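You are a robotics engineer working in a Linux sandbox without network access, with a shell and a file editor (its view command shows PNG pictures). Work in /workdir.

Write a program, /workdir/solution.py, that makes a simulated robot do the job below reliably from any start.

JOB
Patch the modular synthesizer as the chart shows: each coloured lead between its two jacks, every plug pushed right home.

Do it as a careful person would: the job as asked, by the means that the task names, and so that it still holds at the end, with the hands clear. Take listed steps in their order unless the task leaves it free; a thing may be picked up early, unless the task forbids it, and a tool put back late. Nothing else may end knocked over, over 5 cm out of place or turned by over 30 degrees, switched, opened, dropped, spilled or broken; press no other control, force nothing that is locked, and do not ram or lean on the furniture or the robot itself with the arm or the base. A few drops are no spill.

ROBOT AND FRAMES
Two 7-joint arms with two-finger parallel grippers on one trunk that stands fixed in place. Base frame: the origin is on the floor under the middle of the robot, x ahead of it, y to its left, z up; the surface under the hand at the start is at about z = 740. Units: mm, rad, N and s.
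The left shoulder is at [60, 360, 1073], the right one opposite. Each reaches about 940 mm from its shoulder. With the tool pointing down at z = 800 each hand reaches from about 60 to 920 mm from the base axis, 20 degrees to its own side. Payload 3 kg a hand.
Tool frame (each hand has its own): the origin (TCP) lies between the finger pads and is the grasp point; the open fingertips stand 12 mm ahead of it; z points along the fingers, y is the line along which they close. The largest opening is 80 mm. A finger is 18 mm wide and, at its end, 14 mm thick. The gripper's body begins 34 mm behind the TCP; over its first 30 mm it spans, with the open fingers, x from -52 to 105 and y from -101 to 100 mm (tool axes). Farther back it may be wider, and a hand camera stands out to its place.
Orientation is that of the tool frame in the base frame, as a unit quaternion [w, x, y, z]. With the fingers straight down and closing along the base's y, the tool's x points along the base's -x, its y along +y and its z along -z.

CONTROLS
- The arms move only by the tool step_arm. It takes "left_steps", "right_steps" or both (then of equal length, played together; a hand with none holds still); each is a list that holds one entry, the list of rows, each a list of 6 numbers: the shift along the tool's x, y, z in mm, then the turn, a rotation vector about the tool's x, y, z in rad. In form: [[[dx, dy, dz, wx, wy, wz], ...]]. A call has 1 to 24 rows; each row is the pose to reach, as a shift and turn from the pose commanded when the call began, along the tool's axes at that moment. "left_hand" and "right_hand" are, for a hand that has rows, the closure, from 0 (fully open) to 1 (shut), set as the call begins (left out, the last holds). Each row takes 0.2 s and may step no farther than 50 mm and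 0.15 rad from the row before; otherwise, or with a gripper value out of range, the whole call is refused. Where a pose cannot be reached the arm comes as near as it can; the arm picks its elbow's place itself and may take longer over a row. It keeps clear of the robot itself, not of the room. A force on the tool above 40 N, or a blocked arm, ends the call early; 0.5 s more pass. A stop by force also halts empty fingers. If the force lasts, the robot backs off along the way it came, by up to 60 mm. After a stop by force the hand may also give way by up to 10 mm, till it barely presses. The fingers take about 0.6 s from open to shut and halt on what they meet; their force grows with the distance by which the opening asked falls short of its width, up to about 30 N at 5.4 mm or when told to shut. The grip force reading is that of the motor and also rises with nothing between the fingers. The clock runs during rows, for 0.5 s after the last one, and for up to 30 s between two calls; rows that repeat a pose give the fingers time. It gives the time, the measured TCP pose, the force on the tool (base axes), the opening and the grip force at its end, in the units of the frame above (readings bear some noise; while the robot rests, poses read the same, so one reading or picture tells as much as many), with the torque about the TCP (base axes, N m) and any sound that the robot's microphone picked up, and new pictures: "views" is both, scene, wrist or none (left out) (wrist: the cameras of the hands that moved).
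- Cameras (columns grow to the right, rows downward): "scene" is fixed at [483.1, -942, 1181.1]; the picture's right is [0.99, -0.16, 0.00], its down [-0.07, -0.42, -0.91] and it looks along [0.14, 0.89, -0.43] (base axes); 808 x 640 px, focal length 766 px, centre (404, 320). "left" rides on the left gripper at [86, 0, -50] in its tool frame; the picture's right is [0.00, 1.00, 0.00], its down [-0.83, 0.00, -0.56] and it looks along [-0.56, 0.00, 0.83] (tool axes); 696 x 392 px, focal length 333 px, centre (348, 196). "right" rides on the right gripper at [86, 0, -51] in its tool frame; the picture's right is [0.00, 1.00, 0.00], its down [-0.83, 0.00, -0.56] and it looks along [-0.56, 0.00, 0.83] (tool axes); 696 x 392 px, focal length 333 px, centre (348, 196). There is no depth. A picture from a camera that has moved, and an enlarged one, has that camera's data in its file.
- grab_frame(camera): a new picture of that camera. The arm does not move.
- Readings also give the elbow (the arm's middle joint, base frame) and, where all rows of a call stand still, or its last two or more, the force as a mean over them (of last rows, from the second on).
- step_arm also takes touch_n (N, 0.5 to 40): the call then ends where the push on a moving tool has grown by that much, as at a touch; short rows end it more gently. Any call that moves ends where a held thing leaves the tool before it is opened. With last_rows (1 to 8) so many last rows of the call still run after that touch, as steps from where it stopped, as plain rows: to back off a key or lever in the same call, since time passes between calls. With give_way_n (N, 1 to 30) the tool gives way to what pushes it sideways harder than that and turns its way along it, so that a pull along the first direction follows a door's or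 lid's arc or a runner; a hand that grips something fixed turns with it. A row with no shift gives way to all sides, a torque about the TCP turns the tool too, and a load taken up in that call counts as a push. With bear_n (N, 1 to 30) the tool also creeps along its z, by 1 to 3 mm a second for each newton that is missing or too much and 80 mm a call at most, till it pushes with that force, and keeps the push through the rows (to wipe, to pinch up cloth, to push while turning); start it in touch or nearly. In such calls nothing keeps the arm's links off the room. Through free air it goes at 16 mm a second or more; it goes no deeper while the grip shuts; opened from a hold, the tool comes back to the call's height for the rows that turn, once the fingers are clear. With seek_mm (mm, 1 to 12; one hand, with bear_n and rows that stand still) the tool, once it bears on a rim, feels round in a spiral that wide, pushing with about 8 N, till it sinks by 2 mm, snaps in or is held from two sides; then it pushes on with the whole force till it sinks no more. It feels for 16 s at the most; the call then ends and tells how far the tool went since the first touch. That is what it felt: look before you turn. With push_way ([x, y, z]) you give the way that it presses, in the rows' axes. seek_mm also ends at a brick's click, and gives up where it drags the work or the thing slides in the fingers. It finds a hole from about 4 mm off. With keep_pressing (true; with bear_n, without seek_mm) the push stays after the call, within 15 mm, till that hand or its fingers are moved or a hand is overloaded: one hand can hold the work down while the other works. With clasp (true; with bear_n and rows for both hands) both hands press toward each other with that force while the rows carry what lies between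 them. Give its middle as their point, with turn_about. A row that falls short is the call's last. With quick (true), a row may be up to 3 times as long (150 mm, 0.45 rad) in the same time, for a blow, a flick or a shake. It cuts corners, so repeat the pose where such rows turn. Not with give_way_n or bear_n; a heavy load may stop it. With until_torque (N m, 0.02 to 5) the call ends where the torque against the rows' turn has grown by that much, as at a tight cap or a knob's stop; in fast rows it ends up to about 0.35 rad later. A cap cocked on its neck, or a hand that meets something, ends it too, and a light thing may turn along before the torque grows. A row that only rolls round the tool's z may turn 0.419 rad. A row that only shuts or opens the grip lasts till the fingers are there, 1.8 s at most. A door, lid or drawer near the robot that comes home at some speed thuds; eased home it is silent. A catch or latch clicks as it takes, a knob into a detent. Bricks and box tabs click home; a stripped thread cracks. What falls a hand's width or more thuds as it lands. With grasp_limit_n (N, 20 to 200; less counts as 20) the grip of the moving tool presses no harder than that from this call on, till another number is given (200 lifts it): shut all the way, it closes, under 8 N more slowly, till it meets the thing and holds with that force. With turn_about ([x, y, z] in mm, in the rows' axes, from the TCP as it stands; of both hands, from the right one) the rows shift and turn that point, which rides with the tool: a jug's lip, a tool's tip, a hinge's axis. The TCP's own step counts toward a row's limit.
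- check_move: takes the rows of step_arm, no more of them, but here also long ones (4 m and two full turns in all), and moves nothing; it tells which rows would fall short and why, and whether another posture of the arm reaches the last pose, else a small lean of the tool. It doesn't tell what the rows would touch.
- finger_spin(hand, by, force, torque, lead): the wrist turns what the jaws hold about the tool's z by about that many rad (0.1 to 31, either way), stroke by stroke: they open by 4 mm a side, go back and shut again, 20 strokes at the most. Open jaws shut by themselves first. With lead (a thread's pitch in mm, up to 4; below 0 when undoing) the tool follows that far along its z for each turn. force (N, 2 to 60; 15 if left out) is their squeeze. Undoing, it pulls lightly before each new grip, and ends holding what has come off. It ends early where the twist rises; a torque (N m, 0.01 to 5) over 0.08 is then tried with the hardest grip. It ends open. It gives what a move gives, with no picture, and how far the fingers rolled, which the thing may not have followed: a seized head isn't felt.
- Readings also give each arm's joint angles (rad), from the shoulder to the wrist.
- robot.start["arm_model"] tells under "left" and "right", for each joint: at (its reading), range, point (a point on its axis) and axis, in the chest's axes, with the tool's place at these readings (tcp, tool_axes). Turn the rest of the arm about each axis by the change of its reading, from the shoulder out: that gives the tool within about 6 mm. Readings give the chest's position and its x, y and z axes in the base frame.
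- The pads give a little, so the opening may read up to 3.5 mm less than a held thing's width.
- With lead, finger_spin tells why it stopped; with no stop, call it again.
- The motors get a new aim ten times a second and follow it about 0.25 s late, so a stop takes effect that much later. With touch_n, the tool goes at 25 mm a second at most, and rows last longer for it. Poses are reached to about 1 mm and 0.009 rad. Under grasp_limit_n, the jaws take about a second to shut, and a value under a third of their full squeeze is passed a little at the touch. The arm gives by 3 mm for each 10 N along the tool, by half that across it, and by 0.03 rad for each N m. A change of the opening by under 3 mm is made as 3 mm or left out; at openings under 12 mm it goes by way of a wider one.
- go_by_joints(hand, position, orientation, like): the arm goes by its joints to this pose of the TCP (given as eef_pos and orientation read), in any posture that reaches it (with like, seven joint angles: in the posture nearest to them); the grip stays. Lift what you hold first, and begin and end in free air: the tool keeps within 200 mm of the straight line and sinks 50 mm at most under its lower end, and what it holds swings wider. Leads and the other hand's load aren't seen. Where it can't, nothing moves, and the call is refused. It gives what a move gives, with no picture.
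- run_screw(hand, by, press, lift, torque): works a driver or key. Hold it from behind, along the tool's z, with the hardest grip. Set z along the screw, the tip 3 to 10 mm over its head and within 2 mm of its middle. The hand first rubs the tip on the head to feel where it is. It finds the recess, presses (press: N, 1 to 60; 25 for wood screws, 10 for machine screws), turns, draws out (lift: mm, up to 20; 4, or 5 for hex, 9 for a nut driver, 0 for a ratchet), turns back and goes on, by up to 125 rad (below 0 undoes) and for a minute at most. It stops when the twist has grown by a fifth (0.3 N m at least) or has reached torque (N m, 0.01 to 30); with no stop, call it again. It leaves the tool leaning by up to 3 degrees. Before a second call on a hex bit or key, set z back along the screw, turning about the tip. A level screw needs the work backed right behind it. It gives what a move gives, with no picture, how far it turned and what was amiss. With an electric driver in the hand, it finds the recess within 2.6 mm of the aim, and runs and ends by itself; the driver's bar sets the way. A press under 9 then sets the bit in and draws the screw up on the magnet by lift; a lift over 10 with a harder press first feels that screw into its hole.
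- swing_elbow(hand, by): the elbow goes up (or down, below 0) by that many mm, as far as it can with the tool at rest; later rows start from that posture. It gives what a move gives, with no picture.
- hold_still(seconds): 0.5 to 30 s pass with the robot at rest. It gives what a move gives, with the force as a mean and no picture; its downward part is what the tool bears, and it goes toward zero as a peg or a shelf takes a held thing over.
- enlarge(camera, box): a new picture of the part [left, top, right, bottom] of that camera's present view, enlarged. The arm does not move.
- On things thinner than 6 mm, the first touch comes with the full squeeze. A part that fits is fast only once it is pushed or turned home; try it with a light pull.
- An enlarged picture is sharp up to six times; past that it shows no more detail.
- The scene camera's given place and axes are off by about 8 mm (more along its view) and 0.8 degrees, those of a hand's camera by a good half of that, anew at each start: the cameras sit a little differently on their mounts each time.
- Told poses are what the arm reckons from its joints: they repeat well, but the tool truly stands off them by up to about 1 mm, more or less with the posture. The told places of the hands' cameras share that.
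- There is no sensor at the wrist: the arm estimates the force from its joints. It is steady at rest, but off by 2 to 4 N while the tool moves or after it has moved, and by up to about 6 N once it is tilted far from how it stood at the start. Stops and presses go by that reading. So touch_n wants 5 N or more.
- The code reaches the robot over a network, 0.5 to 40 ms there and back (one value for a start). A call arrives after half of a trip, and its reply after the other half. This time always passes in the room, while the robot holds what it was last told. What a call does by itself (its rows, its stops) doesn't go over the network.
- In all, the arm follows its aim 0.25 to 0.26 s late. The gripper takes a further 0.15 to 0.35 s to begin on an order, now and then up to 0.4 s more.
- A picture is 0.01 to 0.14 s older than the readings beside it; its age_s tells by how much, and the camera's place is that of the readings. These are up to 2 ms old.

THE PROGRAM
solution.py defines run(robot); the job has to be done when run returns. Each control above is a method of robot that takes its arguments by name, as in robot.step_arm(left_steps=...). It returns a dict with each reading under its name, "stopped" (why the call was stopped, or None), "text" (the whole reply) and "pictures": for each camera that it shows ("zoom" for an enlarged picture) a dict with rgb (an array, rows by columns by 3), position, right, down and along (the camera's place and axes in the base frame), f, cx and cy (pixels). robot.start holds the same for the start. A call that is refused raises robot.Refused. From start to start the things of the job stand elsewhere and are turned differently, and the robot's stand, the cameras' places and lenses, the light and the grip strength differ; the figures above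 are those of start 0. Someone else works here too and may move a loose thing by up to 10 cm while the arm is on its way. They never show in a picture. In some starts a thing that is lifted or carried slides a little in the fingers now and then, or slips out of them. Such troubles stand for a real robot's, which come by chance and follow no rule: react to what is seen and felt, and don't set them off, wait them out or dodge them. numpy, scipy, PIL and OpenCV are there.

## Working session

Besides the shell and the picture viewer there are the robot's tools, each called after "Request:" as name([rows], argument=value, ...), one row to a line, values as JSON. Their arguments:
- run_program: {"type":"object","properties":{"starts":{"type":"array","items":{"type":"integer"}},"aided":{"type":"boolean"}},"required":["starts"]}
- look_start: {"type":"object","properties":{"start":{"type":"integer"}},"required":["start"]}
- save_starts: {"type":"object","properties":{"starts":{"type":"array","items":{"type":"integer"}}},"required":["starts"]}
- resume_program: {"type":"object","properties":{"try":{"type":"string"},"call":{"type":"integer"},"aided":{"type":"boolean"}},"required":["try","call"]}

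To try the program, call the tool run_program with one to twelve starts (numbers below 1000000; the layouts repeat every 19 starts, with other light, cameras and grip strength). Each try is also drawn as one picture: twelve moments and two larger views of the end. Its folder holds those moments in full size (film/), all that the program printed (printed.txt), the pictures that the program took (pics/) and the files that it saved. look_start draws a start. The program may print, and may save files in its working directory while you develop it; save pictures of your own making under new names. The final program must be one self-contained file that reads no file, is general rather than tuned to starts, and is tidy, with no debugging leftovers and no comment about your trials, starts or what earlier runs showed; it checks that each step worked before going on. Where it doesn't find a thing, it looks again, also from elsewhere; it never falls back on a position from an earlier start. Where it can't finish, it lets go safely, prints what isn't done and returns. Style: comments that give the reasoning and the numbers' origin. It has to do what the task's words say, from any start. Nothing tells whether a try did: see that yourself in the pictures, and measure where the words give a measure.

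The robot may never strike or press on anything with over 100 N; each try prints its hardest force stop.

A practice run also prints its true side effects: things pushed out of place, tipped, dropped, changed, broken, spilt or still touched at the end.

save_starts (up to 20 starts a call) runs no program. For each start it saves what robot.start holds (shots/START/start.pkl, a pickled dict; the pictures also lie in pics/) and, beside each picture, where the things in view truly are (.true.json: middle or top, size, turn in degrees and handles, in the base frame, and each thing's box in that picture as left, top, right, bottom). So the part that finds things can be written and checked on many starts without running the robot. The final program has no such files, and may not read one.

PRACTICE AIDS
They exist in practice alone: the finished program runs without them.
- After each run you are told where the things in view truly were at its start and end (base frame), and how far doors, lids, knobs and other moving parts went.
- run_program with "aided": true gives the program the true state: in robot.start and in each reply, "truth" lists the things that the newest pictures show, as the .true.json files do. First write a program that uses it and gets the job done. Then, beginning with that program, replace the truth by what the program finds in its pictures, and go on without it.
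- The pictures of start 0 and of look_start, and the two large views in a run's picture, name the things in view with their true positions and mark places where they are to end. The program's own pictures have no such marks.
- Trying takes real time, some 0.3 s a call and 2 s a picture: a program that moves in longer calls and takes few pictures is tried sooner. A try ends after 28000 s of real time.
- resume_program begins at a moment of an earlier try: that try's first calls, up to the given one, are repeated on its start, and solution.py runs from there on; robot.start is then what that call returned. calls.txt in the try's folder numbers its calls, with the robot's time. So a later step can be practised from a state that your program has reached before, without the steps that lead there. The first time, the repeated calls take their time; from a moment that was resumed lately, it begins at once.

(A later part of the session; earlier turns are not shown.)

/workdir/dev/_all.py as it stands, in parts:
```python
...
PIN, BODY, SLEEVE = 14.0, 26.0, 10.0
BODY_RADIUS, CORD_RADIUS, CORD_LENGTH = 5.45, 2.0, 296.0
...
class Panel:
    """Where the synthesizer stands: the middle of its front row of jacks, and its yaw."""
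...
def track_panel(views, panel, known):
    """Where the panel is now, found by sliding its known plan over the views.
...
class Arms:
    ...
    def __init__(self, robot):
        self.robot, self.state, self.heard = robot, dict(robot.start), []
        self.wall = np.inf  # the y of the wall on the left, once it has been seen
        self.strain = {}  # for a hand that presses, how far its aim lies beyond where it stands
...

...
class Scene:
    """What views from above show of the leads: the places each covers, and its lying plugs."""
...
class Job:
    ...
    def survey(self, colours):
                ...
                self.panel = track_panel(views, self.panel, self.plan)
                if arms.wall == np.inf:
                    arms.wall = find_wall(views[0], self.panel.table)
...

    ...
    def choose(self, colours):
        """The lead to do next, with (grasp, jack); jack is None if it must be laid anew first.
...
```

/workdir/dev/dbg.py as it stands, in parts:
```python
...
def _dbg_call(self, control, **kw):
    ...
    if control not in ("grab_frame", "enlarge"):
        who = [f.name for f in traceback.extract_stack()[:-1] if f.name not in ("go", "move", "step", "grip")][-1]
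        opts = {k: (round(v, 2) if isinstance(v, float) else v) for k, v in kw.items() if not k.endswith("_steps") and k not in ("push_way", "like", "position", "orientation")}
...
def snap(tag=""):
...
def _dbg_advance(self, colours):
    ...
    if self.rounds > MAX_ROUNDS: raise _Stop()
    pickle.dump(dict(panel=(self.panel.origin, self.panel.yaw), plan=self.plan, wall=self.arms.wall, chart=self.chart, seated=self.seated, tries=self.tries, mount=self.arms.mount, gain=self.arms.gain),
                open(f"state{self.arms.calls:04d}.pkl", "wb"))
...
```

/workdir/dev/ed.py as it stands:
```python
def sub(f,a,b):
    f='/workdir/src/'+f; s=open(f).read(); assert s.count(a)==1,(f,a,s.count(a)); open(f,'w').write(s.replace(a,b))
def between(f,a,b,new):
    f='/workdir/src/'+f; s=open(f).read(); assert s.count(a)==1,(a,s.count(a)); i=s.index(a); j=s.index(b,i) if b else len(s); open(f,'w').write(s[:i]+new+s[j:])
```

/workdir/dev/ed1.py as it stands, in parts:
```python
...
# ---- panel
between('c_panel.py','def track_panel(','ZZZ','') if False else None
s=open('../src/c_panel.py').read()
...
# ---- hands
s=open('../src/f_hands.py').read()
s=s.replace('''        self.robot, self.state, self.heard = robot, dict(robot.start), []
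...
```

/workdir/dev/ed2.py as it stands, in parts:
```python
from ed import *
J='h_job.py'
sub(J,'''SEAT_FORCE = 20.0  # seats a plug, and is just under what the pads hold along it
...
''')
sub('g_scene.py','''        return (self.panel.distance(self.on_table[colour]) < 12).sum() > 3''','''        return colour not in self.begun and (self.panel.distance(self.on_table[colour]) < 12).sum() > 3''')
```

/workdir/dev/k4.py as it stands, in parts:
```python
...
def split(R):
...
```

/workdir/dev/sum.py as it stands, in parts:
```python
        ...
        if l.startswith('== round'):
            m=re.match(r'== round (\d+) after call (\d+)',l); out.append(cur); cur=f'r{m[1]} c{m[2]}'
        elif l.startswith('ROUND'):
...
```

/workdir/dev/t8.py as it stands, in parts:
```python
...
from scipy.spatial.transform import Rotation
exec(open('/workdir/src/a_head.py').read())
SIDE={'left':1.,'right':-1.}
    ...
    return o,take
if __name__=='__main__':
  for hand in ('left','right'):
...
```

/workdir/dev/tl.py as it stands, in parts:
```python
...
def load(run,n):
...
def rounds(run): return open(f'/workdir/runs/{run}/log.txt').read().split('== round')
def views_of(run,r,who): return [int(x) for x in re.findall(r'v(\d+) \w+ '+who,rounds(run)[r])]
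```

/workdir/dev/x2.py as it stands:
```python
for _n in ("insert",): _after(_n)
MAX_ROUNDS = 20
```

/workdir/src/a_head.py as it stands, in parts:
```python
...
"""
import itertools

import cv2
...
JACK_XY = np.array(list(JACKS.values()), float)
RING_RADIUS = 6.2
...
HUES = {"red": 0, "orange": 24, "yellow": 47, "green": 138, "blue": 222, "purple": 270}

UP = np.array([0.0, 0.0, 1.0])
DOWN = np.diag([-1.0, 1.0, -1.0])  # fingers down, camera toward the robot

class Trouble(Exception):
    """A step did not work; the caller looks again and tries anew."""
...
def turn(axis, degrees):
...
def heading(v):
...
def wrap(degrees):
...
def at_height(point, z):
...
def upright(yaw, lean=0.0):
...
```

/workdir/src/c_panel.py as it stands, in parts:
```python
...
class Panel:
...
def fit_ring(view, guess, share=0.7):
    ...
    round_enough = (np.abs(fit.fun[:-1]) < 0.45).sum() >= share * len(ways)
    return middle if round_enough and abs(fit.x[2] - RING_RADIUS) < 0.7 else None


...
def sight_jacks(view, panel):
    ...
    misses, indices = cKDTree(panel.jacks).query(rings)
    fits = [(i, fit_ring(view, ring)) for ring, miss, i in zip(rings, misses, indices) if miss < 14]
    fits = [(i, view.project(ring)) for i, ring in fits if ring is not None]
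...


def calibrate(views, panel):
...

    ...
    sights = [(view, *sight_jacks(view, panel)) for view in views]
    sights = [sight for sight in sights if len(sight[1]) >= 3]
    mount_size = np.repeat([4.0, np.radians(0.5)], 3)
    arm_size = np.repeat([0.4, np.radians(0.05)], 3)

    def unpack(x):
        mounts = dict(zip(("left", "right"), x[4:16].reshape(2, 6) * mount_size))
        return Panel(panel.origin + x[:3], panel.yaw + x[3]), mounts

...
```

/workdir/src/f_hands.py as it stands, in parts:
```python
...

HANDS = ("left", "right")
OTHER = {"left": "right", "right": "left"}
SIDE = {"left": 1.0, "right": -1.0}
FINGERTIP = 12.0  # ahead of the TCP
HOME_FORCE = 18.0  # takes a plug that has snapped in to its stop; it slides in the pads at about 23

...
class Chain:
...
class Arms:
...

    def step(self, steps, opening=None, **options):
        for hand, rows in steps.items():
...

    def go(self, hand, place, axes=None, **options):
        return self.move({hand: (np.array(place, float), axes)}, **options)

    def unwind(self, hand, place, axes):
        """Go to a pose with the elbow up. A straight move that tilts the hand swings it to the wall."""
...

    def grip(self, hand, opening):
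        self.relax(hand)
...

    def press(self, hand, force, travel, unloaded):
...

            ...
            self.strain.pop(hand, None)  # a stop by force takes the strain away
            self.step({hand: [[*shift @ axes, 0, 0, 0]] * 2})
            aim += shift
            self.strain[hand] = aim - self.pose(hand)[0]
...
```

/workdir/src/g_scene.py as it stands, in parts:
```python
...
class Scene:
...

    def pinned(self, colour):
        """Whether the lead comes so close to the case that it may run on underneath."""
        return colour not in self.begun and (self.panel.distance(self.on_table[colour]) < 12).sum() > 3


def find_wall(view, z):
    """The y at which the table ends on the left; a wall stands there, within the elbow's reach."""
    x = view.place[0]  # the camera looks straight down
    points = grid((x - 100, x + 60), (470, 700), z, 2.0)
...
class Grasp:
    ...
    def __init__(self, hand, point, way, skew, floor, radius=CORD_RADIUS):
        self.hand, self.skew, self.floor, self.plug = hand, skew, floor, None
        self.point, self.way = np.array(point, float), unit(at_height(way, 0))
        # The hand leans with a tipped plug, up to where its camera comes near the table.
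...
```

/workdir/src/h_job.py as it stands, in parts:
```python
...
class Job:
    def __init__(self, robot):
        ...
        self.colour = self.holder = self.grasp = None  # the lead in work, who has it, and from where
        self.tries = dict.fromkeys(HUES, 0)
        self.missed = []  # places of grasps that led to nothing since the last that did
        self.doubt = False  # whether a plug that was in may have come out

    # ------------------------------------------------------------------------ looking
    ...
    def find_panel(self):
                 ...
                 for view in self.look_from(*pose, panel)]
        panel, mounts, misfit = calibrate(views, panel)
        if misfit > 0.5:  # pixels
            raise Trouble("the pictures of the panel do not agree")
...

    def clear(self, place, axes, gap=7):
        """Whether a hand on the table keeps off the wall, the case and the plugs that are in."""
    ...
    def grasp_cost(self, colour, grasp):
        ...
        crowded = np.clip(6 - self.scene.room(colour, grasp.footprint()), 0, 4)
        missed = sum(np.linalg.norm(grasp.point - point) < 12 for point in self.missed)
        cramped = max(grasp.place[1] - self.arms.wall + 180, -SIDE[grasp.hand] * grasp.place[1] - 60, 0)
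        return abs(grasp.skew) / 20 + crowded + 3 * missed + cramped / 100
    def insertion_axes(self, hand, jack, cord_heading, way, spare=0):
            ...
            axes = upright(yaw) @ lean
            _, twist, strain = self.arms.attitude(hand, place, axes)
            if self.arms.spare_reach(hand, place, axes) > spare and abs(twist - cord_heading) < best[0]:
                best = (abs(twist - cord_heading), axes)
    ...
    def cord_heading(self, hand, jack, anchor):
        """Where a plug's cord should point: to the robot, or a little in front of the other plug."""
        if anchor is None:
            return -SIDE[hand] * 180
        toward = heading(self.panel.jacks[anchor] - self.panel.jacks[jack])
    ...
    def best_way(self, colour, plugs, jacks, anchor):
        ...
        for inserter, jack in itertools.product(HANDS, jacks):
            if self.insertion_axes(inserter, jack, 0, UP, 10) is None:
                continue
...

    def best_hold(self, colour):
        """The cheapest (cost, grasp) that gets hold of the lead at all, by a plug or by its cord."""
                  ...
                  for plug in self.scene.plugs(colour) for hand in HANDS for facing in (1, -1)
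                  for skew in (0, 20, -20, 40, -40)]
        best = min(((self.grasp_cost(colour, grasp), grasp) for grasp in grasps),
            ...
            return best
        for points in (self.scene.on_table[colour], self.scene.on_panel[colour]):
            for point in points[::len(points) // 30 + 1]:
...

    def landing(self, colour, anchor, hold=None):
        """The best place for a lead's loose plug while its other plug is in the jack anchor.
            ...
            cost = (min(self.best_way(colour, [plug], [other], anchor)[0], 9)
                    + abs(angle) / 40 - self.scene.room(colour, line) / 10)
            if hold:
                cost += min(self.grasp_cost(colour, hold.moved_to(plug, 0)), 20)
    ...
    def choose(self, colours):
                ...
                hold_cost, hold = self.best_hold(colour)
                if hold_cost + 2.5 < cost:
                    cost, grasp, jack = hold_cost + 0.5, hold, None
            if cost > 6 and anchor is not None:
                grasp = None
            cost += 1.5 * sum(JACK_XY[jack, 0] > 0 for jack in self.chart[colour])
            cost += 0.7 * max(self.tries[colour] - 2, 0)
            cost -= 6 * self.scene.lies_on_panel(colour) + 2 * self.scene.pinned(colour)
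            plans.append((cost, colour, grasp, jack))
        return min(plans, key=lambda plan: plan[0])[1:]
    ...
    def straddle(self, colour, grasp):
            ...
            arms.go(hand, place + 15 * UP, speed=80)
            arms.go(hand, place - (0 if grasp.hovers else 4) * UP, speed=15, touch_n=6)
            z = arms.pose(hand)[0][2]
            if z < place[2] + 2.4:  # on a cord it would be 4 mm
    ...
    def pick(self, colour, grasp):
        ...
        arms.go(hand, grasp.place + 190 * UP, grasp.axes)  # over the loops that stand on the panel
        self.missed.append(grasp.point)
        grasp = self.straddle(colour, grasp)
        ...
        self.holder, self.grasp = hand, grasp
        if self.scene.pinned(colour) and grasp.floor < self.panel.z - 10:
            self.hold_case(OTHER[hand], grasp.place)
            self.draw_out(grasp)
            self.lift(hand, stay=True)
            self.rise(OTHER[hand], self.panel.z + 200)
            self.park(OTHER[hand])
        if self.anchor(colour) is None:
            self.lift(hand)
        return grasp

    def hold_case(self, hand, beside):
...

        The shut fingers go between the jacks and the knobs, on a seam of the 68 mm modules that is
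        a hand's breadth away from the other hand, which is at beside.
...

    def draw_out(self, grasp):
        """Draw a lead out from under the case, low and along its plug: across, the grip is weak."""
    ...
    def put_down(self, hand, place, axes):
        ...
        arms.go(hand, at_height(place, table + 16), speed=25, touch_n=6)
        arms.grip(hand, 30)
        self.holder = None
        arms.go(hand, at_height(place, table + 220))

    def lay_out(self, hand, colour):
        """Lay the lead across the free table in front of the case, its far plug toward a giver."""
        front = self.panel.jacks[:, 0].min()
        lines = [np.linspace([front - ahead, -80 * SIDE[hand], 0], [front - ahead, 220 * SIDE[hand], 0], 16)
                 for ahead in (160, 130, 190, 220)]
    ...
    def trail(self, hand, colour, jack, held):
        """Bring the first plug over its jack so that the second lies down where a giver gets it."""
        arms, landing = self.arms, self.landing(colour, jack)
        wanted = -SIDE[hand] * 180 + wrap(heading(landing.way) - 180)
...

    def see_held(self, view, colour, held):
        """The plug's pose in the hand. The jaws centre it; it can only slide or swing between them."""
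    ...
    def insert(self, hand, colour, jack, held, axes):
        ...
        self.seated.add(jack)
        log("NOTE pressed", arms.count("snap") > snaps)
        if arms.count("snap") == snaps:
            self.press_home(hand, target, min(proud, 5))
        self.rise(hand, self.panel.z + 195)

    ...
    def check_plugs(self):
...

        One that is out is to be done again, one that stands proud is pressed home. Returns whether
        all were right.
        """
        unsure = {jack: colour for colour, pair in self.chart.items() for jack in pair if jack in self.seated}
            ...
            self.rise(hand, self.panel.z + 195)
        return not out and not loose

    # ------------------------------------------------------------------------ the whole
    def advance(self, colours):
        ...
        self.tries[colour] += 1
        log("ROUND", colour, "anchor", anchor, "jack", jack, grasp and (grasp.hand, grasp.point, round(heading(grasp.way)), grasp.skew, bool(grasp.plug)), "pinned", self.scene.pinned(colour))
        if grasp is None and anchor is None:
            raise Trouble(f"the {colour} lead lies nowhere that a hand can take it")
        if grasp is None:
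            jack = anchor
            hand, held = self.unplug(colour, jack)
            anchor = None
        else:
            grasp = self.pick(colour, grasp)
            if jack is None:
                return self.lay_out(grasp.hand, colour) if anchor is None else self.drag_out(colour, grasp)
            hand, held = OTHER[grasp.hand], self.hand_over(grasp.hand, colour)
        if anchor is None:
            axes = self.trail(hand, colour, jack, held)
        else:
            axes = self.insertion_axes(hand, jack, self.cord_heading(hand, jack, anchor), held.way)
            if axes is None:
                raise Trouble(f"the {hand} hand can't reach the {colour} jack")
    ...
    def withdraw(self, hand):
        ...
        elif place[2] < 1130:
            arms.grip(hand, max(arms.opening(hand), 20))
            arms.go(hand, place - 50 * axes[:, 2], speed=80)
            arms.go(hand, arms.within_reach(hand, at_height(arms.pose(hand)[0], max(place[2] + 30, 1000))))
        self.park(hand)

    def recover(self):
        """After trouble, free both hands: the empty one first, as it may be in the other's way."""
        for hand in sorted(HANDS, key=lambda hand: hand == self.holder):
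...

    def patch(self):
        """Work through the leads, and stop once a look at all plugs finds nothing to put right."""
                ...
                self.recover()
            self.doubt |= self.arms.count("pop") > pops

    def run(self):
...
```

View /workdir/dev/m0.png

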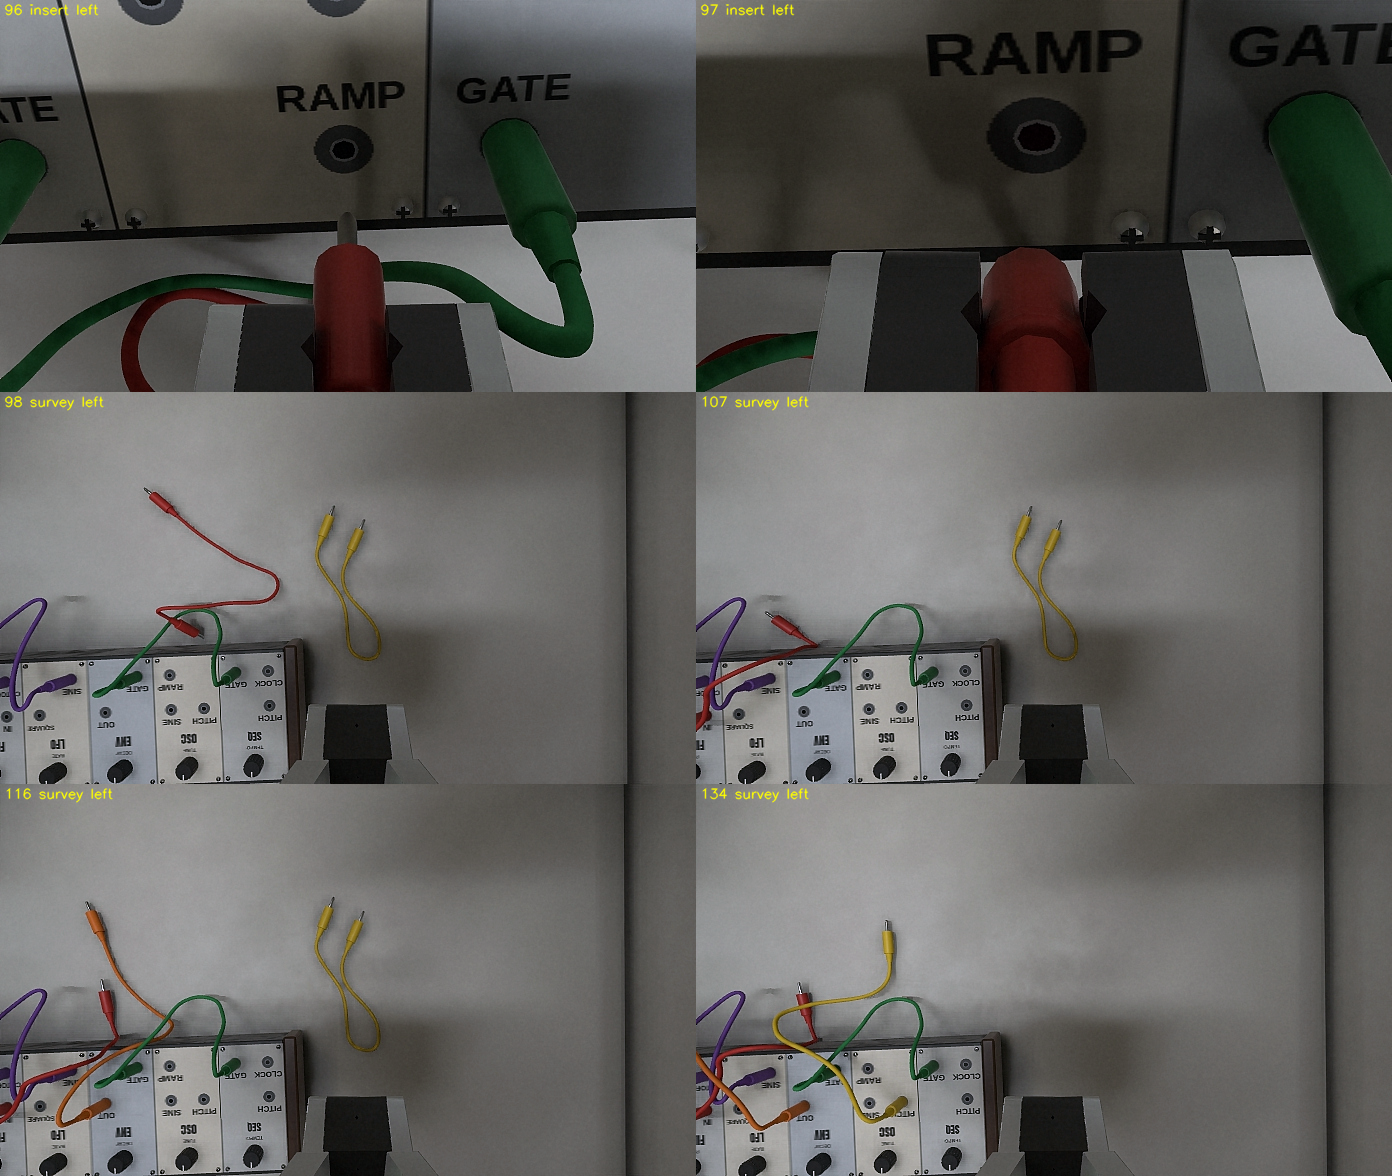

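```bash
cd /workdir/dev; cp -r ../src src_017; cat > ed3.py <<'E'
from ed import *
# ---- panel
sub('c_panel.py','''    return middle if round_enough and abs(fit.x[2] - RING_RADIUS) < 0.7 else None''',
'''    # Blur makes a dark ring look up to a millimetre smaller.
    return middle if round_enough and -1.6 < fit.x[2] - RING_RADIUS < 0.7 else None''')
sub('c_panel.py','''    fits = [(i, fit_ring(view, ring)) for ring, miss, i in zip(rings, misses, indices) if miss < 14]''',
'''    fits = [(i, fit_ring(view, ring)) for ring, miss, i in zip(rings, misses, indices) if miss < 15]''')
sub('c_panel.py','''    sights = [sight for sight in sights if len(sight[1]) >= 3]
''','''    sights = [sight for sight in sights if len(sight[1]) >= 3]
    if min(sum(sight[0].hand == hand for sight in sights) for hand in HANDS) < 3:
        raise Trouble("a camera sees too little of the panel")
''')
sub('c_panel.py','dict(zip(("left", "right"), x[4:16]','dict(zip(HANDS, x[4:16]')
sub('f_hands.py','''HANDS = ("left", "right")
OTHER = {"left": "right", "right": "left"}
SIDE = {"left": 1.0, "right": -1.0}
''','')
sub('a_head.py','''UP = np.array([0.0, 0.0, 1.0])
''','''HANDS = ("left", "right")
OTHER = {"left": "right", "right": "left"}
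SIDE = {"left": 1.0, "right": -1.0}
UP = np.array([0.0, 0.0, 1.0])
''')
sub('a_head.py','import itertools\n','import contextlib\nimport itertools\n')
# ---- arms
between('f_hands.py','    def step(self, steps','    def go(self','''    def step(self, steps, opening=None, pressing=False, **options):
        """Play rows, {hand: rows}. Returns whether they were ended by a touch that was expected."""
        for hand, rows in steps.items():
            options[hand + "_steps"] = [np.array(rows, float).tolist()]
            if opening is not None:
                options[hand + "_hand"] = float(1 - opening / 80)
        stopped = self.call("step_arm", **options)["stopped"]
        # Hard on hard, a touch can peak at the force limit before it is felt.
        if stopped and not ("force on the tool" in stopped and (pressing or "touch_n" in options)):
            raise Trouble(stopped)
        return bool(stopped)

''')
between('f_hands.py','    def unwind(self','    def grip(self','''    def by_joints(self, hand, place, axes, angles):
        """Go to a pose by the joints, in the posture nearest to angles. Returns whether it could."""
        x, y, z, w = Rotation.from_matrix(axes).as_quat()
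        try:
            reply = self.call("go_by_joints", hand=hand, position=list(place),
                              orientation=[w, x, y, z], like=list(angles))
        except self.robot.Refused:
            log("NOTE refused")
            return False
        if reply["stopped"]:
            raise Trouble(reply["stopped"])
        return True

    def unwind(self, hand, place, axes):
        """Go to a pose with the elbow up: a straight move that tilts the hand swings it outward."""
        self.relax(hand)
        start, goal = self.state[hand + "_joint angles"], self.chain[hand].elbow_up(place, axes)
        lowest = min(self.pose(hand)[0][2], place[2]) - 20
        if self.by_joints(hand, place, axes, goal):
            return
        # A long way round for the wrist may be refused whole, yet be taken in parts.
        for angles in np.linspace(start, goal, 4)[1:3]:
            between = self.chain[hand].tool(angles)
            if between[0][2] > lowest:
                self.by_joints(hand, *between, angles)
        if not self.by_joints(hand, place, axes, goal):
            self.go(hand, place, axes, speed=150)

    def touch_down(self, hand, place):
        """Down to a place just above something hard, and slowly on; either part ends at a touch."""
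        if not self.go(hand, place + 2.5 * UP, speed=18, touch_n=6):
            self.go(hand, place - 1.5 * UP, speed=4, touch_n=6)

''')
sub('f_hands.py','''            self.step({hand: [[*shift @ axes, 0, 0, 0]] * 2})
            aim += shift''','''            if self.step({hand: [[*shift @ axes, 0, 0, 0]] * 2}, pressing=True):
                break
            aim += shift''')
# ---- scene
between('g_scene.py','    def pinned(self','def find_wall','''    def in_own_way(self, colour, grasp):
        """Whether another part of a lead that is not yet begun lies where a finger comes down."""
        points = (self.on_table[colour] - at_height(grasp.place, grasp.floor)) @ grasp.axes
        under = (np.abs(points[:, 0]) < 10) & (np.abs(np.abs(points[:, 1]) - grasp.opening / 2 - 7) < 5)
        return colour not in self.begun and under.sum() > 12  # pixels: 3 mm of cord

    def meets_case(self, colour):
        """Whether the lead comes so close to the case that it may run on underneath."""
        return (self.panel.distance(self.on_table[colour]) < 12).sum() > 3


''')
sub('g_scene.py','''        self.hand, self.skew, self.floor, self.plug = hand, skew, floor, None
''','''        self.hand, self.skew, self.floor, self.plug, self.back = hand, skew, floor, None, None
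''')
# ---- job
sub('h_job.py','''        self.tries = dict.fromkeys(HUES, 0)
        self.missed = []  # places of grasps that led to nothing since the last that did
''','''        self.freed = set()  # the leads that have been lifted, and so are not under the case
        self.tries = dict.fromkeys(HUES, 0)  # rounds spent on each lead; two do it
        self.unplugged = dict.fromkeys(HUES, 0)
        self.missed = []  # the grasps that led to nothing since the last that did
        self.relaid = 0  # how often a lead was laid anew since the last plug went in
        self.chance = np.random.default_rng(0)
''')
sub('h_job.py','''        panel, mounts, misfit = calibrate(views, panel)
        if misfit''','''        for _ in range(2):  # with the mounts roughly known, rings farther off are recognised too
            panel, mounts, misfit = calibrate(views, panel)
        if misfit''')
sub('h_job.py','''    def clear(self, place, axes''','''    def pinned(self, colour):
        return colour not in self.freed and self.scene.meets_case(colour)

    def whim(self, colour):
        """A random cost for a lead that resists, so that one vain choice is not made for ever."""
        return self.chance.random() * np.clip(self.tries[colour] - 2, 0, 3)

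    def clear(self, place, axes''')
sub('h_job.py','''        missed = sum(np.linalg.norm(grasp.point - point) < 12 for point in self.missed)
''','''        crowded += 6 * self.scene.in_own_way(colour, grasp)
        missed = sum(np.linalg.norm(grasp.point - other.point) < 30 and grasp.back == other.back
                     for other in self.missed)
''')
sub('h_job.py','''            _, twist, strain = self.arms.attitude(hand, place, axes)
''','''            twist = self.arms.attitude(hand, place, axes)[1]
''')
between('h_job.py','''            if self.insertion_axes(inserter, jack, 0, UP, 10) is None:''','''    def best_hold''','''            # The plug sits aslant in the hand, which adds reach; count on 7 of the 10 degrees.
            tight, too_far = (self.insertion_axes(inserter, jack, 0, turn("y", -lean)[:, 2], 5) is None
                              for lean in (0, 7))
            if too_far:
                continue
            # Working from the inserter's own side across, the cord trails behind its hand. And
            # from the front row, a first plug leaves more cord to reach the open table.
            other, = set(self.chart[colour]) - {jack}
            outward = SIDE[inserter] * (JACK_XY[jack, 1] - JACK_XY[other, 1]) > 0
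            awkward = (1.5 * tight + 0.5 * (outward != (anchor is None)) + 0.5 * self.whim(colour)
                       + 0.3 * (anchor is None and JACK_XY[jack, 0] > 0))
            for plug, skew in itertools.product(plugs, (0, 15, -15, 30, -30)):
                floor = self.panel.floor(plug.front)
                grasp = PlugGrasp(OTHER[inserter], plug, GIVER_COVER - 9, 1, skew, floor)
                cost = self.grasp_cost(colour, grasp) + awkward + 1 - plug.match
                best = min(best, (cost, grasp, jack), key=lambda way: way[0])
        return best

''')
between('h_job.py','''        for points in (self.scene.on_table[colour], self.scene.on_panel''','''    def landing''','''        ends = [plug.middle for plug in self.scene.plugs(colour)]
        for points in (self.scene.on_table[colour], self.scene.on_panel[colour]):
            for point in points[::len(points) // 40 + 1]:
                stretch, floor = cord_near(points, point), self.panel.floor(point)
                # Held by its middle, a lead would come down with its plugs side by side.
                to_end = min((np.linalg.norm(point - end) for end in ends), default=70)
                awkward = 2 + abs(to_end - 70) / 50 + 2 * (floor > self.panel.table)
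                for hand, sign, skew in itertools.product(HANDS, (1, -1), (0, 30, -30, 55, -55)):
                    if stretch:
                        grasp = Grasp(hand, stretch[0], sign * stretch[1], skew, floor)
                        best = min(best, (self.grasp_cost(colour, grasp) + awkward, grasp),
                                   key=lambda hold: hold[0])
        return best

''')
sub('h_job.py','''                    + abs(angle) / 40 - self.scene.room(colour, line) / 10)
''','''                    + abs(angle) / 40 - self.scene.room(colour, line) / 10 + self.whim(colour))
''')
sub('h_job.py','''                if hold_cost + 2.5 < cost:
                    cost, grasp, jack = hold_cost + 0.5, hold, None
            if cost > 6 and anchor is not None:
                grasp = None
''','''                hold_cost += 2 * self.relaid
                if hold_cost + 2.5 < cost:
                    cost, grasp, jack = hold_cost + 0.5, hold, None
            if cost > 8 and anchor is not None:
                grasp = None
''')
sub('h_job.py','2 * self.scene.pinned(colour)\n','2 * self.pinned(colour)\n')
sub('h_job.py','''            arms.go(hand, place - (0 if grasp.hovers else 4) * UP, speed=15, touch_n=6)
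''','''            arms.touch_down(hand, place + 1.5 * grasp.hovers * UP)
''')
sub('h_job.py','self.missed.append(grasp.point)','self.missed.append(grasp)')
sub('h_job.py','''        if self.scene.pinned(colour) and grasp.floor < self.panel.z - 10:
            self.hold_case(OTHER[hand], grasp.place)
            self.draw_out(grasp)
            self.lift(hand, stay=True)
            self.rise(OTHER[hand], self.panel.z + 200)
            self.park(OTHER[hand])
        if self.anchor(colour) is None:
            self.lift(hand)
        return grasp
''','''        if self.pinned(colour) and grasp.floor < self.panel.z - 10:
            self.hold_case(OTHER[hand], grasp.place)
            self.draw_out(grasp)
            self.lift(hand, stay=True)
            self.withdraw(OTHER[hand])
        if self.anchor(colour) is None:
            self.lift(hand)
        self.freed.add(colour)
        return grasp
''')
between('h_job.py','''        The shut fingers go between the jacks and the knobs''','''    def draw_out''','''        The shut fingers go behind the jacks or between their rows, on a seam of the 68 mm modules
        that is a hand's breadth away from the other hand, which is at beside.
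        """
        arms, panel, axes = self.arms, self.panel, upright(self.panel.yaw)
        for x, y in itertools.product((65, 18), (0, 68, 136)):
            spot = panel.origin + panel.axes @ [x, SIDE[hand] * y, FINGERTIP]
            if (SIDE[hand] * (spot[1] - beside[1]) > 200 and arms.spare_reach(hand, spot, axes) > 10
                    and all(np.linalg.norm(spot - panel.jacks[jack]) > 32 for jack in self.seated)):
                arms.go(hand, arms.within_reach(hand, spot + 150 * UP, axes), axes, opening=0)
                arms.go(hand, spot + 8 * UP, speed=90)
                unloaded = arms.force(hand)
                arms.touch_down(hand, spot)
                arms.press(hand, 14, 4, unloaded)
                return

''')
sub('h_job.py','''        arms.grip(hand, 30)
        self.holder = None
        arms.go(hand, at_height(place, table + 220))
''','''        arms.grip(hand, 30)
        self.holder = None
        if arms.pose(hand)[0][2] > table + 25:
            # The plug stands between the fingers. Going straight up, they could hook its cord.
            place = place + 50 * axes[:, 0]
            arms.go(hand, at_height(place, table + 45), speed=80, opening=60)
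        arms.go(hand, at_height(place, table + 220))
''')
between('h_job.py','''        arms, landing = self.arms, self.landing(colour, jack)''','''    def see_held''','''        arms, way = self.arms, self.landing(colour, jack).way
        wanted = -SIDE[hand] * 180 + wrap(heading(way) - 180)
        wanted += 25 * (self.whim(colour) - self.whim(colour))
        axes = self.insertion_axes(hand, jack, wanted, held.way)
        if axes is None:
            raise Trouble(f"the {hand} hand can't reach the {colour} jack")
        # The cord keeps its bends. Set down farther out than it reaches, the second plug is dragged
        # the last bit, which draws them out. The table's near edge is at x = 340 at the most.
        place = self.panel.jacks[jack]
        start = at_height(place + min(330, (place[0] - 345) / -way[0]) * way, self.panel.table + HANG)
        arms.go(hand, start, axes, speed=150)
        arms.go(hand, start - 60 * UP - 10 * way, speed=100)
        arms.go(hand, start - 170 * UP - 120 * way, speed=110)
        return axes

''')
sub('h_job.py','''        log("NOTE pressed", arms.count("snap") > snaps)
        if arms.count("snap") == snaps:
            self.press_home(hand, target, min(proud, 5))
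''','''        self.relaid = 0
        log("NOTE pressed", arms.count("snap") > snaps)
        if arms.count("snap") == snaps:
            self.doubt = True
            self.press_home(hand, target, min(proud, 5))
''')
sub('h_job.py','"pinned", self.scene.pinned(colour))','"pinned", self.pinned(colour))')
between('h_job.py','''        if grasp is None:
            jack = anchor''','''        if anchor is None:
            axes = self.trail''','''        if grasp is None:
            # The loose plug is out of reach: begin the lead again, every other time from scratch.
            jack, anchor = anchor, None
            hand, held = self.unplug(colour, jack)
            self.unplugged[colour] += 1
            if self.unplugged[colour] % 2 == 0:
                return self.lay_out(hand, colour)
        else:
            grasp = self.pick(colour, grasp)
            if jack is None:
                self.relaid += 1
                return self.lay_out(grasp.hand, colour) if anchor is None else self.drag_out(colour, grasp)
            hand, held = OTHER[grasp.hand], self.hand_over(grasp.hand, colour)
''')
sub('h_job.py','''            arms.grip(hand, max(arms.opening(hand), 20))
            arms.go(hand, place - 50 * axes[:, 2], speed=80)
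            arms.go(hand, arms.within_reach(hand, at_height(arms.pose(hand)[0], max(place[2] + 30, 1000))))
''','''            if arms.opening(hand) > 0.7:
                arms.grip(hand, max(arms.opening(hand), 20))
            back = place - 50 * axes[:, 2]
            with contextlib.suppress(Trouble):  # at the end of its reach it falls short
                arms.go(hand, back, speed=80)
            arms.go(hand, arms.within_reach(hand, at_height(back, max(place[2] + 30, 1000))))
''')
between('h_job.py','''    def patch(self)''',None,'''    def attempt(self, step, *arguments):
        """Do a step and return True, or else say what went wrong and free the hands."""
        try:
            step(*arguments)
            return True
        except (Trouble, self.arms.robot.Refused) as trouble:
            log("TROUBLE", trouble)
            snap("trouble")
            print(f"Trying anew, as {trouble}.")
            self.recover()
            return False

    def patch(self):
        """Work through the leads, and stop once a look at all plugs finds nothing to put right."""
        for _ in range(ROUNDS):
            colours = [colour for colour in self.left_to_do() if self.tries[colour] < TRIES_PER_LEAD]
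            pops = self.arms.count("pop")
            if self.doubt or (not colours and not self.checked):
                self.attempt(self.check_plugs)
            elif not colours:
                return
            else:
                self.checked = False
                if self.attempt(self.advance, colours):
                    self.missed.clear()
            self.doubt |= self.arms.count("pop") > pops + self.pulled_out
            self.pulled_out = 0

    def run(self):
        for step in (self.find_panel, self.find_chart):
            if not any(self.attempt(step) for _ in range(3)):
                print("Not done: no lead is patched.")
                return
        log("PANEL", self.panel.origin, self.panel.yaw, {h: (m[:3], np.degrees(m[3:])) for h, m in self.arms.mount.items()})
        self.patch()
        self.recover()
        log("WALL", self.arms.wall)
        if self.left_to_do():
            print(f"Not done: the {' and the '.join(self.left_to_do())} lead.")
        else:
            print("All leads are patched." if self.checked else "Not done: a plug may stand proud.")


def run(robot):
    Job(robot).run()
''')
sub('h_job.py','''            self.doubt |= self.arms.count("pop") > pops + self.pulled_out
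            self.pulled_out = 0
''','''            self.doubt |= self.arms.count("pop") > pops
''')
sub('h_job.py','''        self.doubt = False  # whether a plug that was in may have come out
''','''        self.doubt = False  # whether a plug that counts as in may not be
        self.checked = False  # whether the last look at the plugs found them all home
''')
sub('h_job.py','''        One that is out is to be done again, one that stands proud is pressed home. Returns whether
        all were right.
''','''        One that is out is to be done again, one that stands proud is pressed home.
''')
sub('h_job.py','''        return not out and not loose
''','''        self.checked = not out and not loose
''')
sub('h_job.py','''        """After trouble, free both hands: the empty''','''        """Free both hands and park them: the empty''')
E
python3 ed3.py; cat > build.sh <<'E'
#!/bin/bash
# build.sh [extra files]: solution.py = src + extras; with no extras the log lines are stripped
cd /workdir
if [ $# -eq 0 ]; then cat src/[a-z]_*.py | grep -v '^ *\(log\|snap\)(' > solution.py
else cat src/[a-z]_*.py > solution.py; for f in "$@"; do cat dev/$f.py >> solution.py; done; fi
python3 -m py_compile solution.py && wc -l solution.py
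E
./build.sh; python3 -m pyflakes ../solution.py 2>&1 | head; grep -n "except (Trouble" -A3 ../solution.py
```

```text
1675 solution.py
python3.13: No module named pyflakes
1629:                except (Trouble, self.arms.robot.Refused) as trouble:
1630-                    self.holder = None if hand == self.holder else self.holder
1631-        self.holder = None
1632-
--
1641:        except (Trouble, self.arms.robot.Refused) as trouble:
1642-            print(f"Trying anew, as {trouble}.")
1643-            self.recover()
1644-            return False
```

```bash
cd /workdir/dev; cat > ed4.py <<'E'
from ed import *
between('h_job.py','''        # The cord keeps its bends. Set down''','''        arms.go(hand, start, axes, speed=150)''','''        # The cord keeps its bends. Set down farther out than it reaches, the second plug is dragged
        # the last bit, which draws them out. The table's near edge is at x = 340 at the most.
        for ahead in range(330, 190, -10):
            start = at_height(self.panel.jacks[jack] + ahead * way, self.panel.table + HANG)
            if start[0] > 345 and start[1] < arms.wall - 170 and arms.spare_reach(hand, start, axes) > 0:
                break
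''')
sub('h_job.py','place = place + 50 * axes[:, 0]','place = place - [50, 0, 0]')
sub('f_hands.py','''        self.wall = np.inf  # the y of the wall on the left, once it has been seen''','''        self.wall = 500.0  # the y of the wall on the left; taken as near till it has been seen''')
sub('h_job.py','if arms.wall == np.inf:','if self.scene is None:')
E
python3 ed4.py; cat > rp.py <<'E'
"""replay the planner on recorded rounds: python3 rp.py run [rounds]"""
from tl import *
import _all
_all.log=lambda *a:None
class R:
    Refused=Exception
    def __init__(s,n): s.start=pickle.load(open(f'/workdir/shots/{n%19}/start.pkl','rb'))
def job_at(run,r):
    n=int(run.split('start')[1]); job=Job(R(n)); txt=rounds(run)[r]
    c=int(re.search(r'after call (\d+)',txt)[1]); st=pickle.load(open(f'/workdir/runs/{run}/state{c:04d}.pkl','rb'))
    job.panel=Panel(*st['panel']); job.plan=st['plan']; job.chart=st['chart']; job.seated=st['seated']; job.tries=st['tries']; job.arms.wall=st['wall'] if st['wall']<1e4 else 560
    job.freed={c for c in job.chart if job.anchor(c) is not None}|set(st.get('freed',()))
    vs=[load(run,k) for k in views_of(run,r,'survey')]
    if not vs: return None,None
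    job.panel=track_panel(vs[:2],job.panel,job.plan)
    job.scene=Scene(vs,job.panel,[c for c in job.chart if job.anchor(c) is not None])
    return job,txt
if __name__=='__main__':
    run=sys.argv[1]
    for r in [int(a) for a in sys.argv[2:]] or range(1,len(rounds(run))):
        job,txt=job_at(run,r)
        if not job: continue
        t=time.time(); cols=job.left_to_do(); cols=[c for c in cols if job.anchor(c) is not None][:1] or cols
        c,g,j=job.choose(cols)
        old=re.search(r'ROUND (.*)',txt); old=re.sub(r'array|[(),\'\[\]]|\.\d+','',old[1]) if old else ''
        new=f"{c} j{j} "+(f"{g.hand[0]} {g.point[:2].round()} h{heading(g.way):.0f} sk{g.skew} back{g.back} cost{job.grasp_cost(c,g):.1f}" if g else '-')
        print(run[4:],r,new,'| old',re.sub(' +',' ',old)[:60],f'{time.time()-t:.1f}s')
E
(python3 rp.py 017_start2 1 3 5 7 10 14 20; python3 rp.py 017_start6 8 11 20;  python3 rp.py 017_start12 6 7) & (python3 rp.py 017_start0 2 3 16 18; python3 rp.py 017_start14 14 16 19; python3 rp.py 017_start10 13 14 15 16 17) ; wait
```

```text
start0 2 purple jNone - | old purple anchor 11 jack None None pinned False 1.5s
start0 3 purple jNone - | old purple anchor 11 jack None None pinned False 1.1s
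start0 16 yellow jNone - | old yellow anchor 3 jack None None pinned False 0.5s
start0 18 yellow jNone - | old yellow anchor 3 jack None None pinned False 0.9s
start14 14 orange jNone - | old orange anchor 7 jack None None pinned False 0.9s
start14 16 orange jNone - | old orange anchor 7 jack None None pinned False 0.9s
start14 19 orange jNone - | old orange anchor 7 jack None None pinned False 1.3s
start2 1 purple j11 l [536. 152.] h154 sk0 back-0.5 cost0.0 | old purple anchor None jack 11 left 535 152 746 151 0 True pinne 2.8s
start2 3 green j1 r [ 480. -172.] h-168 sk0 back-0.5 cost0.0 | old green anchor None jack 1 right 480. -172 746 -168 0 True pin 2.4s
start2 5 blue j15 l [474. 413.] h141 sk0 back-0.5 cost0.0 | old blue anchor None jack 15 left 473 412 746 141 0 True pinned  4.5s
start2 7 blue j12 r [ 465. -158.] h163 sk0 back-0.5 cost0.0 | old blue anchor 15 jack 12 right 465. -157 746 163 0 True pinned 0.6s
start2 10 orange j7 r [ 509. -351.] h-152 sk30 back-0.5 cost1.5 | old orange anchor None jack 7 right 509. -351 746 -152 0 True pi 1.7s
start2 14 orange j7 r [ 564. -318.] h-165 sk30 back-0.5 cost1.5 | old orange anchor None jack 7 right 564 -317 746 -165 0 True pin 3.6s
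start2 20 yellow j3 l [543. 380.] h133 sk0 back-0.5 cost0.0 | old yellow anchor None jack None left 552. 370 746 133 0 True pi 0.8s
start10 13 orange j7 r [ 756. -366.] h163 sk0 back-0.5 cost0.0 | old orange anchor None jack None right 769 -370 746. 163 0 True  1.9s
start10 14 orange j7 r [ 520. -222.] h-169 sk0 back-0.5 cost0.0 | old orange anchor None jack 13 left 520 -222 746. -169 0 True pi 2.0s
start10 15 orange j7 r [ 550. -146.] h-157 sk0 back-0.5 cost0.0 | old orange anchor 13 jack None right 562 -140 745 -157 0 True pi 1.4s
start10 16 orange j7 l [ 544. -117.] h-165 sk0 back-0.5 cost0.6 | old orange anchor 13 jack None right 557 -113 746 -165 0 True pi 1.0s
start10 17 orange jNone r [ 555. -145.] h-159 sk0 back13.0 cost0.0 | old orange anchor 13 jack None right 554 -144 745 -159 0 True pi 0.8s
start6 8 red j5 r [ 563. -372.] h165 sk-30 back-0.5 cost1.5 | old red anchor None jack 5 right 562 -372 744 165 0 True pinned  2.8s
start6 11 orange j7 r [ 711. -356.] h179 sk0 back-0.5 cost0.0 | old red anchor None jack 5 right 620 -401 744 161 0 True pinned  2.3s
start6 20 red j5 r [ 649. -425.] h144 sk-30 back-0.5 cost1.5 | old red anchor None jack None right 660 -433 744 144 0 True pinn 1.5s
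start12 6 blue jNone - | old blue anchor 15 jack None None pinned False 0.5s
start12 7 blue jNone r [580. -85.] h125 sk40 back13.0 cost2.0 | old blue anchor 15 jack None right 579 -85 745 125 40 True pinne 0.7s
```

```bash
cd /workdir/dev; cat > ed4.py <<'E'
from ed import *
between('g_scene.py','    def in_own_way','    def meets_case','''    def in_own_way(self, colour, grasp):
        """Whether another part of a lead that is not yet begun lies under or between the fingers."""
        offsets = self.on_table[colour] - grasp.point
        along, across = np.abs(offsets @ grasp.way), np.abs(offsets @ np.cross(UP, grasp.way))
        # Seen aslant, the part itself looks up to 6 mm wider; a plug's pin shows no colour.
        length, own = (10 + PIN, BODY_RADIUS + 6) if grasp.plug else (10, CORD_RADIUS + 5)
        near = (along < length) & (across > own) & (across < grasp.opening / 2 + 12)
        return colour not in self.begun and near.sum() > 12  # pixels: 3 mm of cord

''')
E
python3 ed4.py; (python3 rp.py 017_start2 1 3 5 10 14 19; python3 rp.py 017_start6 8 20 ) & cat > t16.py <<'E'
from rp import *
for r in (14,16,19):
    job,_=job_at('017_start14',r)
    for p in job.scene.plugs('orange'):
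        print(r,p.front,heading(p.way),p.match,job.panel.distance(p.middle))
        for hand in HANDS:
          for sk in (0,20,-20,40,-40,55,-55):
            g=PlugGrasp(hand,p,13,1,sk,job.panel.table)
            if job.clear(g.place,g.axes): print('  ',hand,sk,job.grasp_cost('orange',g),job.scene.room('orange',g.footprint()))
E
python3 t16.py; wait
```

```text
14 [609.3  -12.6  746.16] 111.04597185684838 0.98992693 51.53749151673421
16 [604.17 -28.02 746.16] 116.57617871600827 0.9442738 55.21624073251128
   left 55 2.75 10.413475131650832
   right 55 2.75 10.413475131650832
19 [594.29 -37.81 746.16] 124.31561147265823 0.92049074 63.4011661685863
   left 55 2.75 20.816976649991478
   right 55 2.75 20.816976649991478
start2 1 purple j11 l [536. 152.] h154 sk0 back-0.5 cost0.0 | old purple anchor None jack 11 left 535 152 746 151 0 True pinne 4.0s
start2 3 green j1 r [ 480. -172.] h-168 sk0 back-0.5 cost0.0 | old green anchor None jack 1 right 480. -172 746 -168 0 True pin 3.4s
start2 5 blue j15 l [474. 413.] h141 sk0 back-0.5 cost0.0 | old blue anchor None jack 15 left 473 412 746 141 0 True pinned  4.9s
start2 10 orange jNone r [ 563. -289.] h-134 sk0 backNone cost0.0 | old orange anchor None jack 7 right 509. -351 746 -152 0 True pi 4.1s
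start2 14 orange jNone r [ 623. -268.] h-146 sk0 backNone cost0.0 | old orange anchor None jack 7 right 564 -317 746 -165 0 True pin 3.7s
start2 19 yellow j3 l [544. 381.] h134 sk0 back-0.5 cost0.0 | old orange anchor None jack None right 630 -299 746 175 20 True  2.5s
start6 8 orange j7 r [ 712. -355.] h178 sk0 back-0.5 cost0.0 | old red anchor None jack 5 right 562 -372 744 165 0 True pinned  2.4s
start6 20 red jNone r [ 688. -501.] h-57 sk0 backNone cost0.0 | old red anchor None jack None right 660 -433 744 144 0 True pinn 1.3s
```

```bash
cd /workdir/dev; cat > ed4.py <<'E'
from ed import *
sub('h_job.py','for skew in (0, 20, -20, 40, -40)]','for skew in (0, 20, -20, 40, -40, 55, -55, 68, -68)]')
E
python3 ed4.py; sed -i 's/tries=self.tries,/tries=self.tries, freed=self.freed,/' dbg.py; sed -i 's/not in ("go", "move", "step", "grip")/not in ("go", "move", "step", "grip", "by_joints")/' dbg.py; sed -i 's/MAX_ROUNDS = 20/MAX_ROUNDS = 24/' x2.py; python3 rp.py 017_start0 2 3 & python3 rp.py 017_start14 14 16 19; wait; ./build.sh dbg x2
```

```text
start0 2 purple jNone r [ 505. -101.] h-89 sk-68 back13.0 cost3.4 | old purple anchor 11 jack None None pinned False 1.6s
start0 3 purple jNone r [ 509. -100.] h-88 sk-68 back13.0 cost3.4 | old purple anchor 11 jack None None pinned False 1.2s
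start14 14 orange jNone l [614. -25.] h111 sk68 back13.0 cost3.4 | old orange anchor 7 jack None None pinned False 1.3s
start14 16 orange jNone l [610. -40.] h117 sk55 back13.0 cost2.8 | old orange anchor 7 jack None None pinned False 1.2s
start14 19 orange jNone l [602. -49.] h124 sk55 back13.0 cost2.8 | old orange anchor 7 jack None None pinned False 1.1s
1763 solution.py
```

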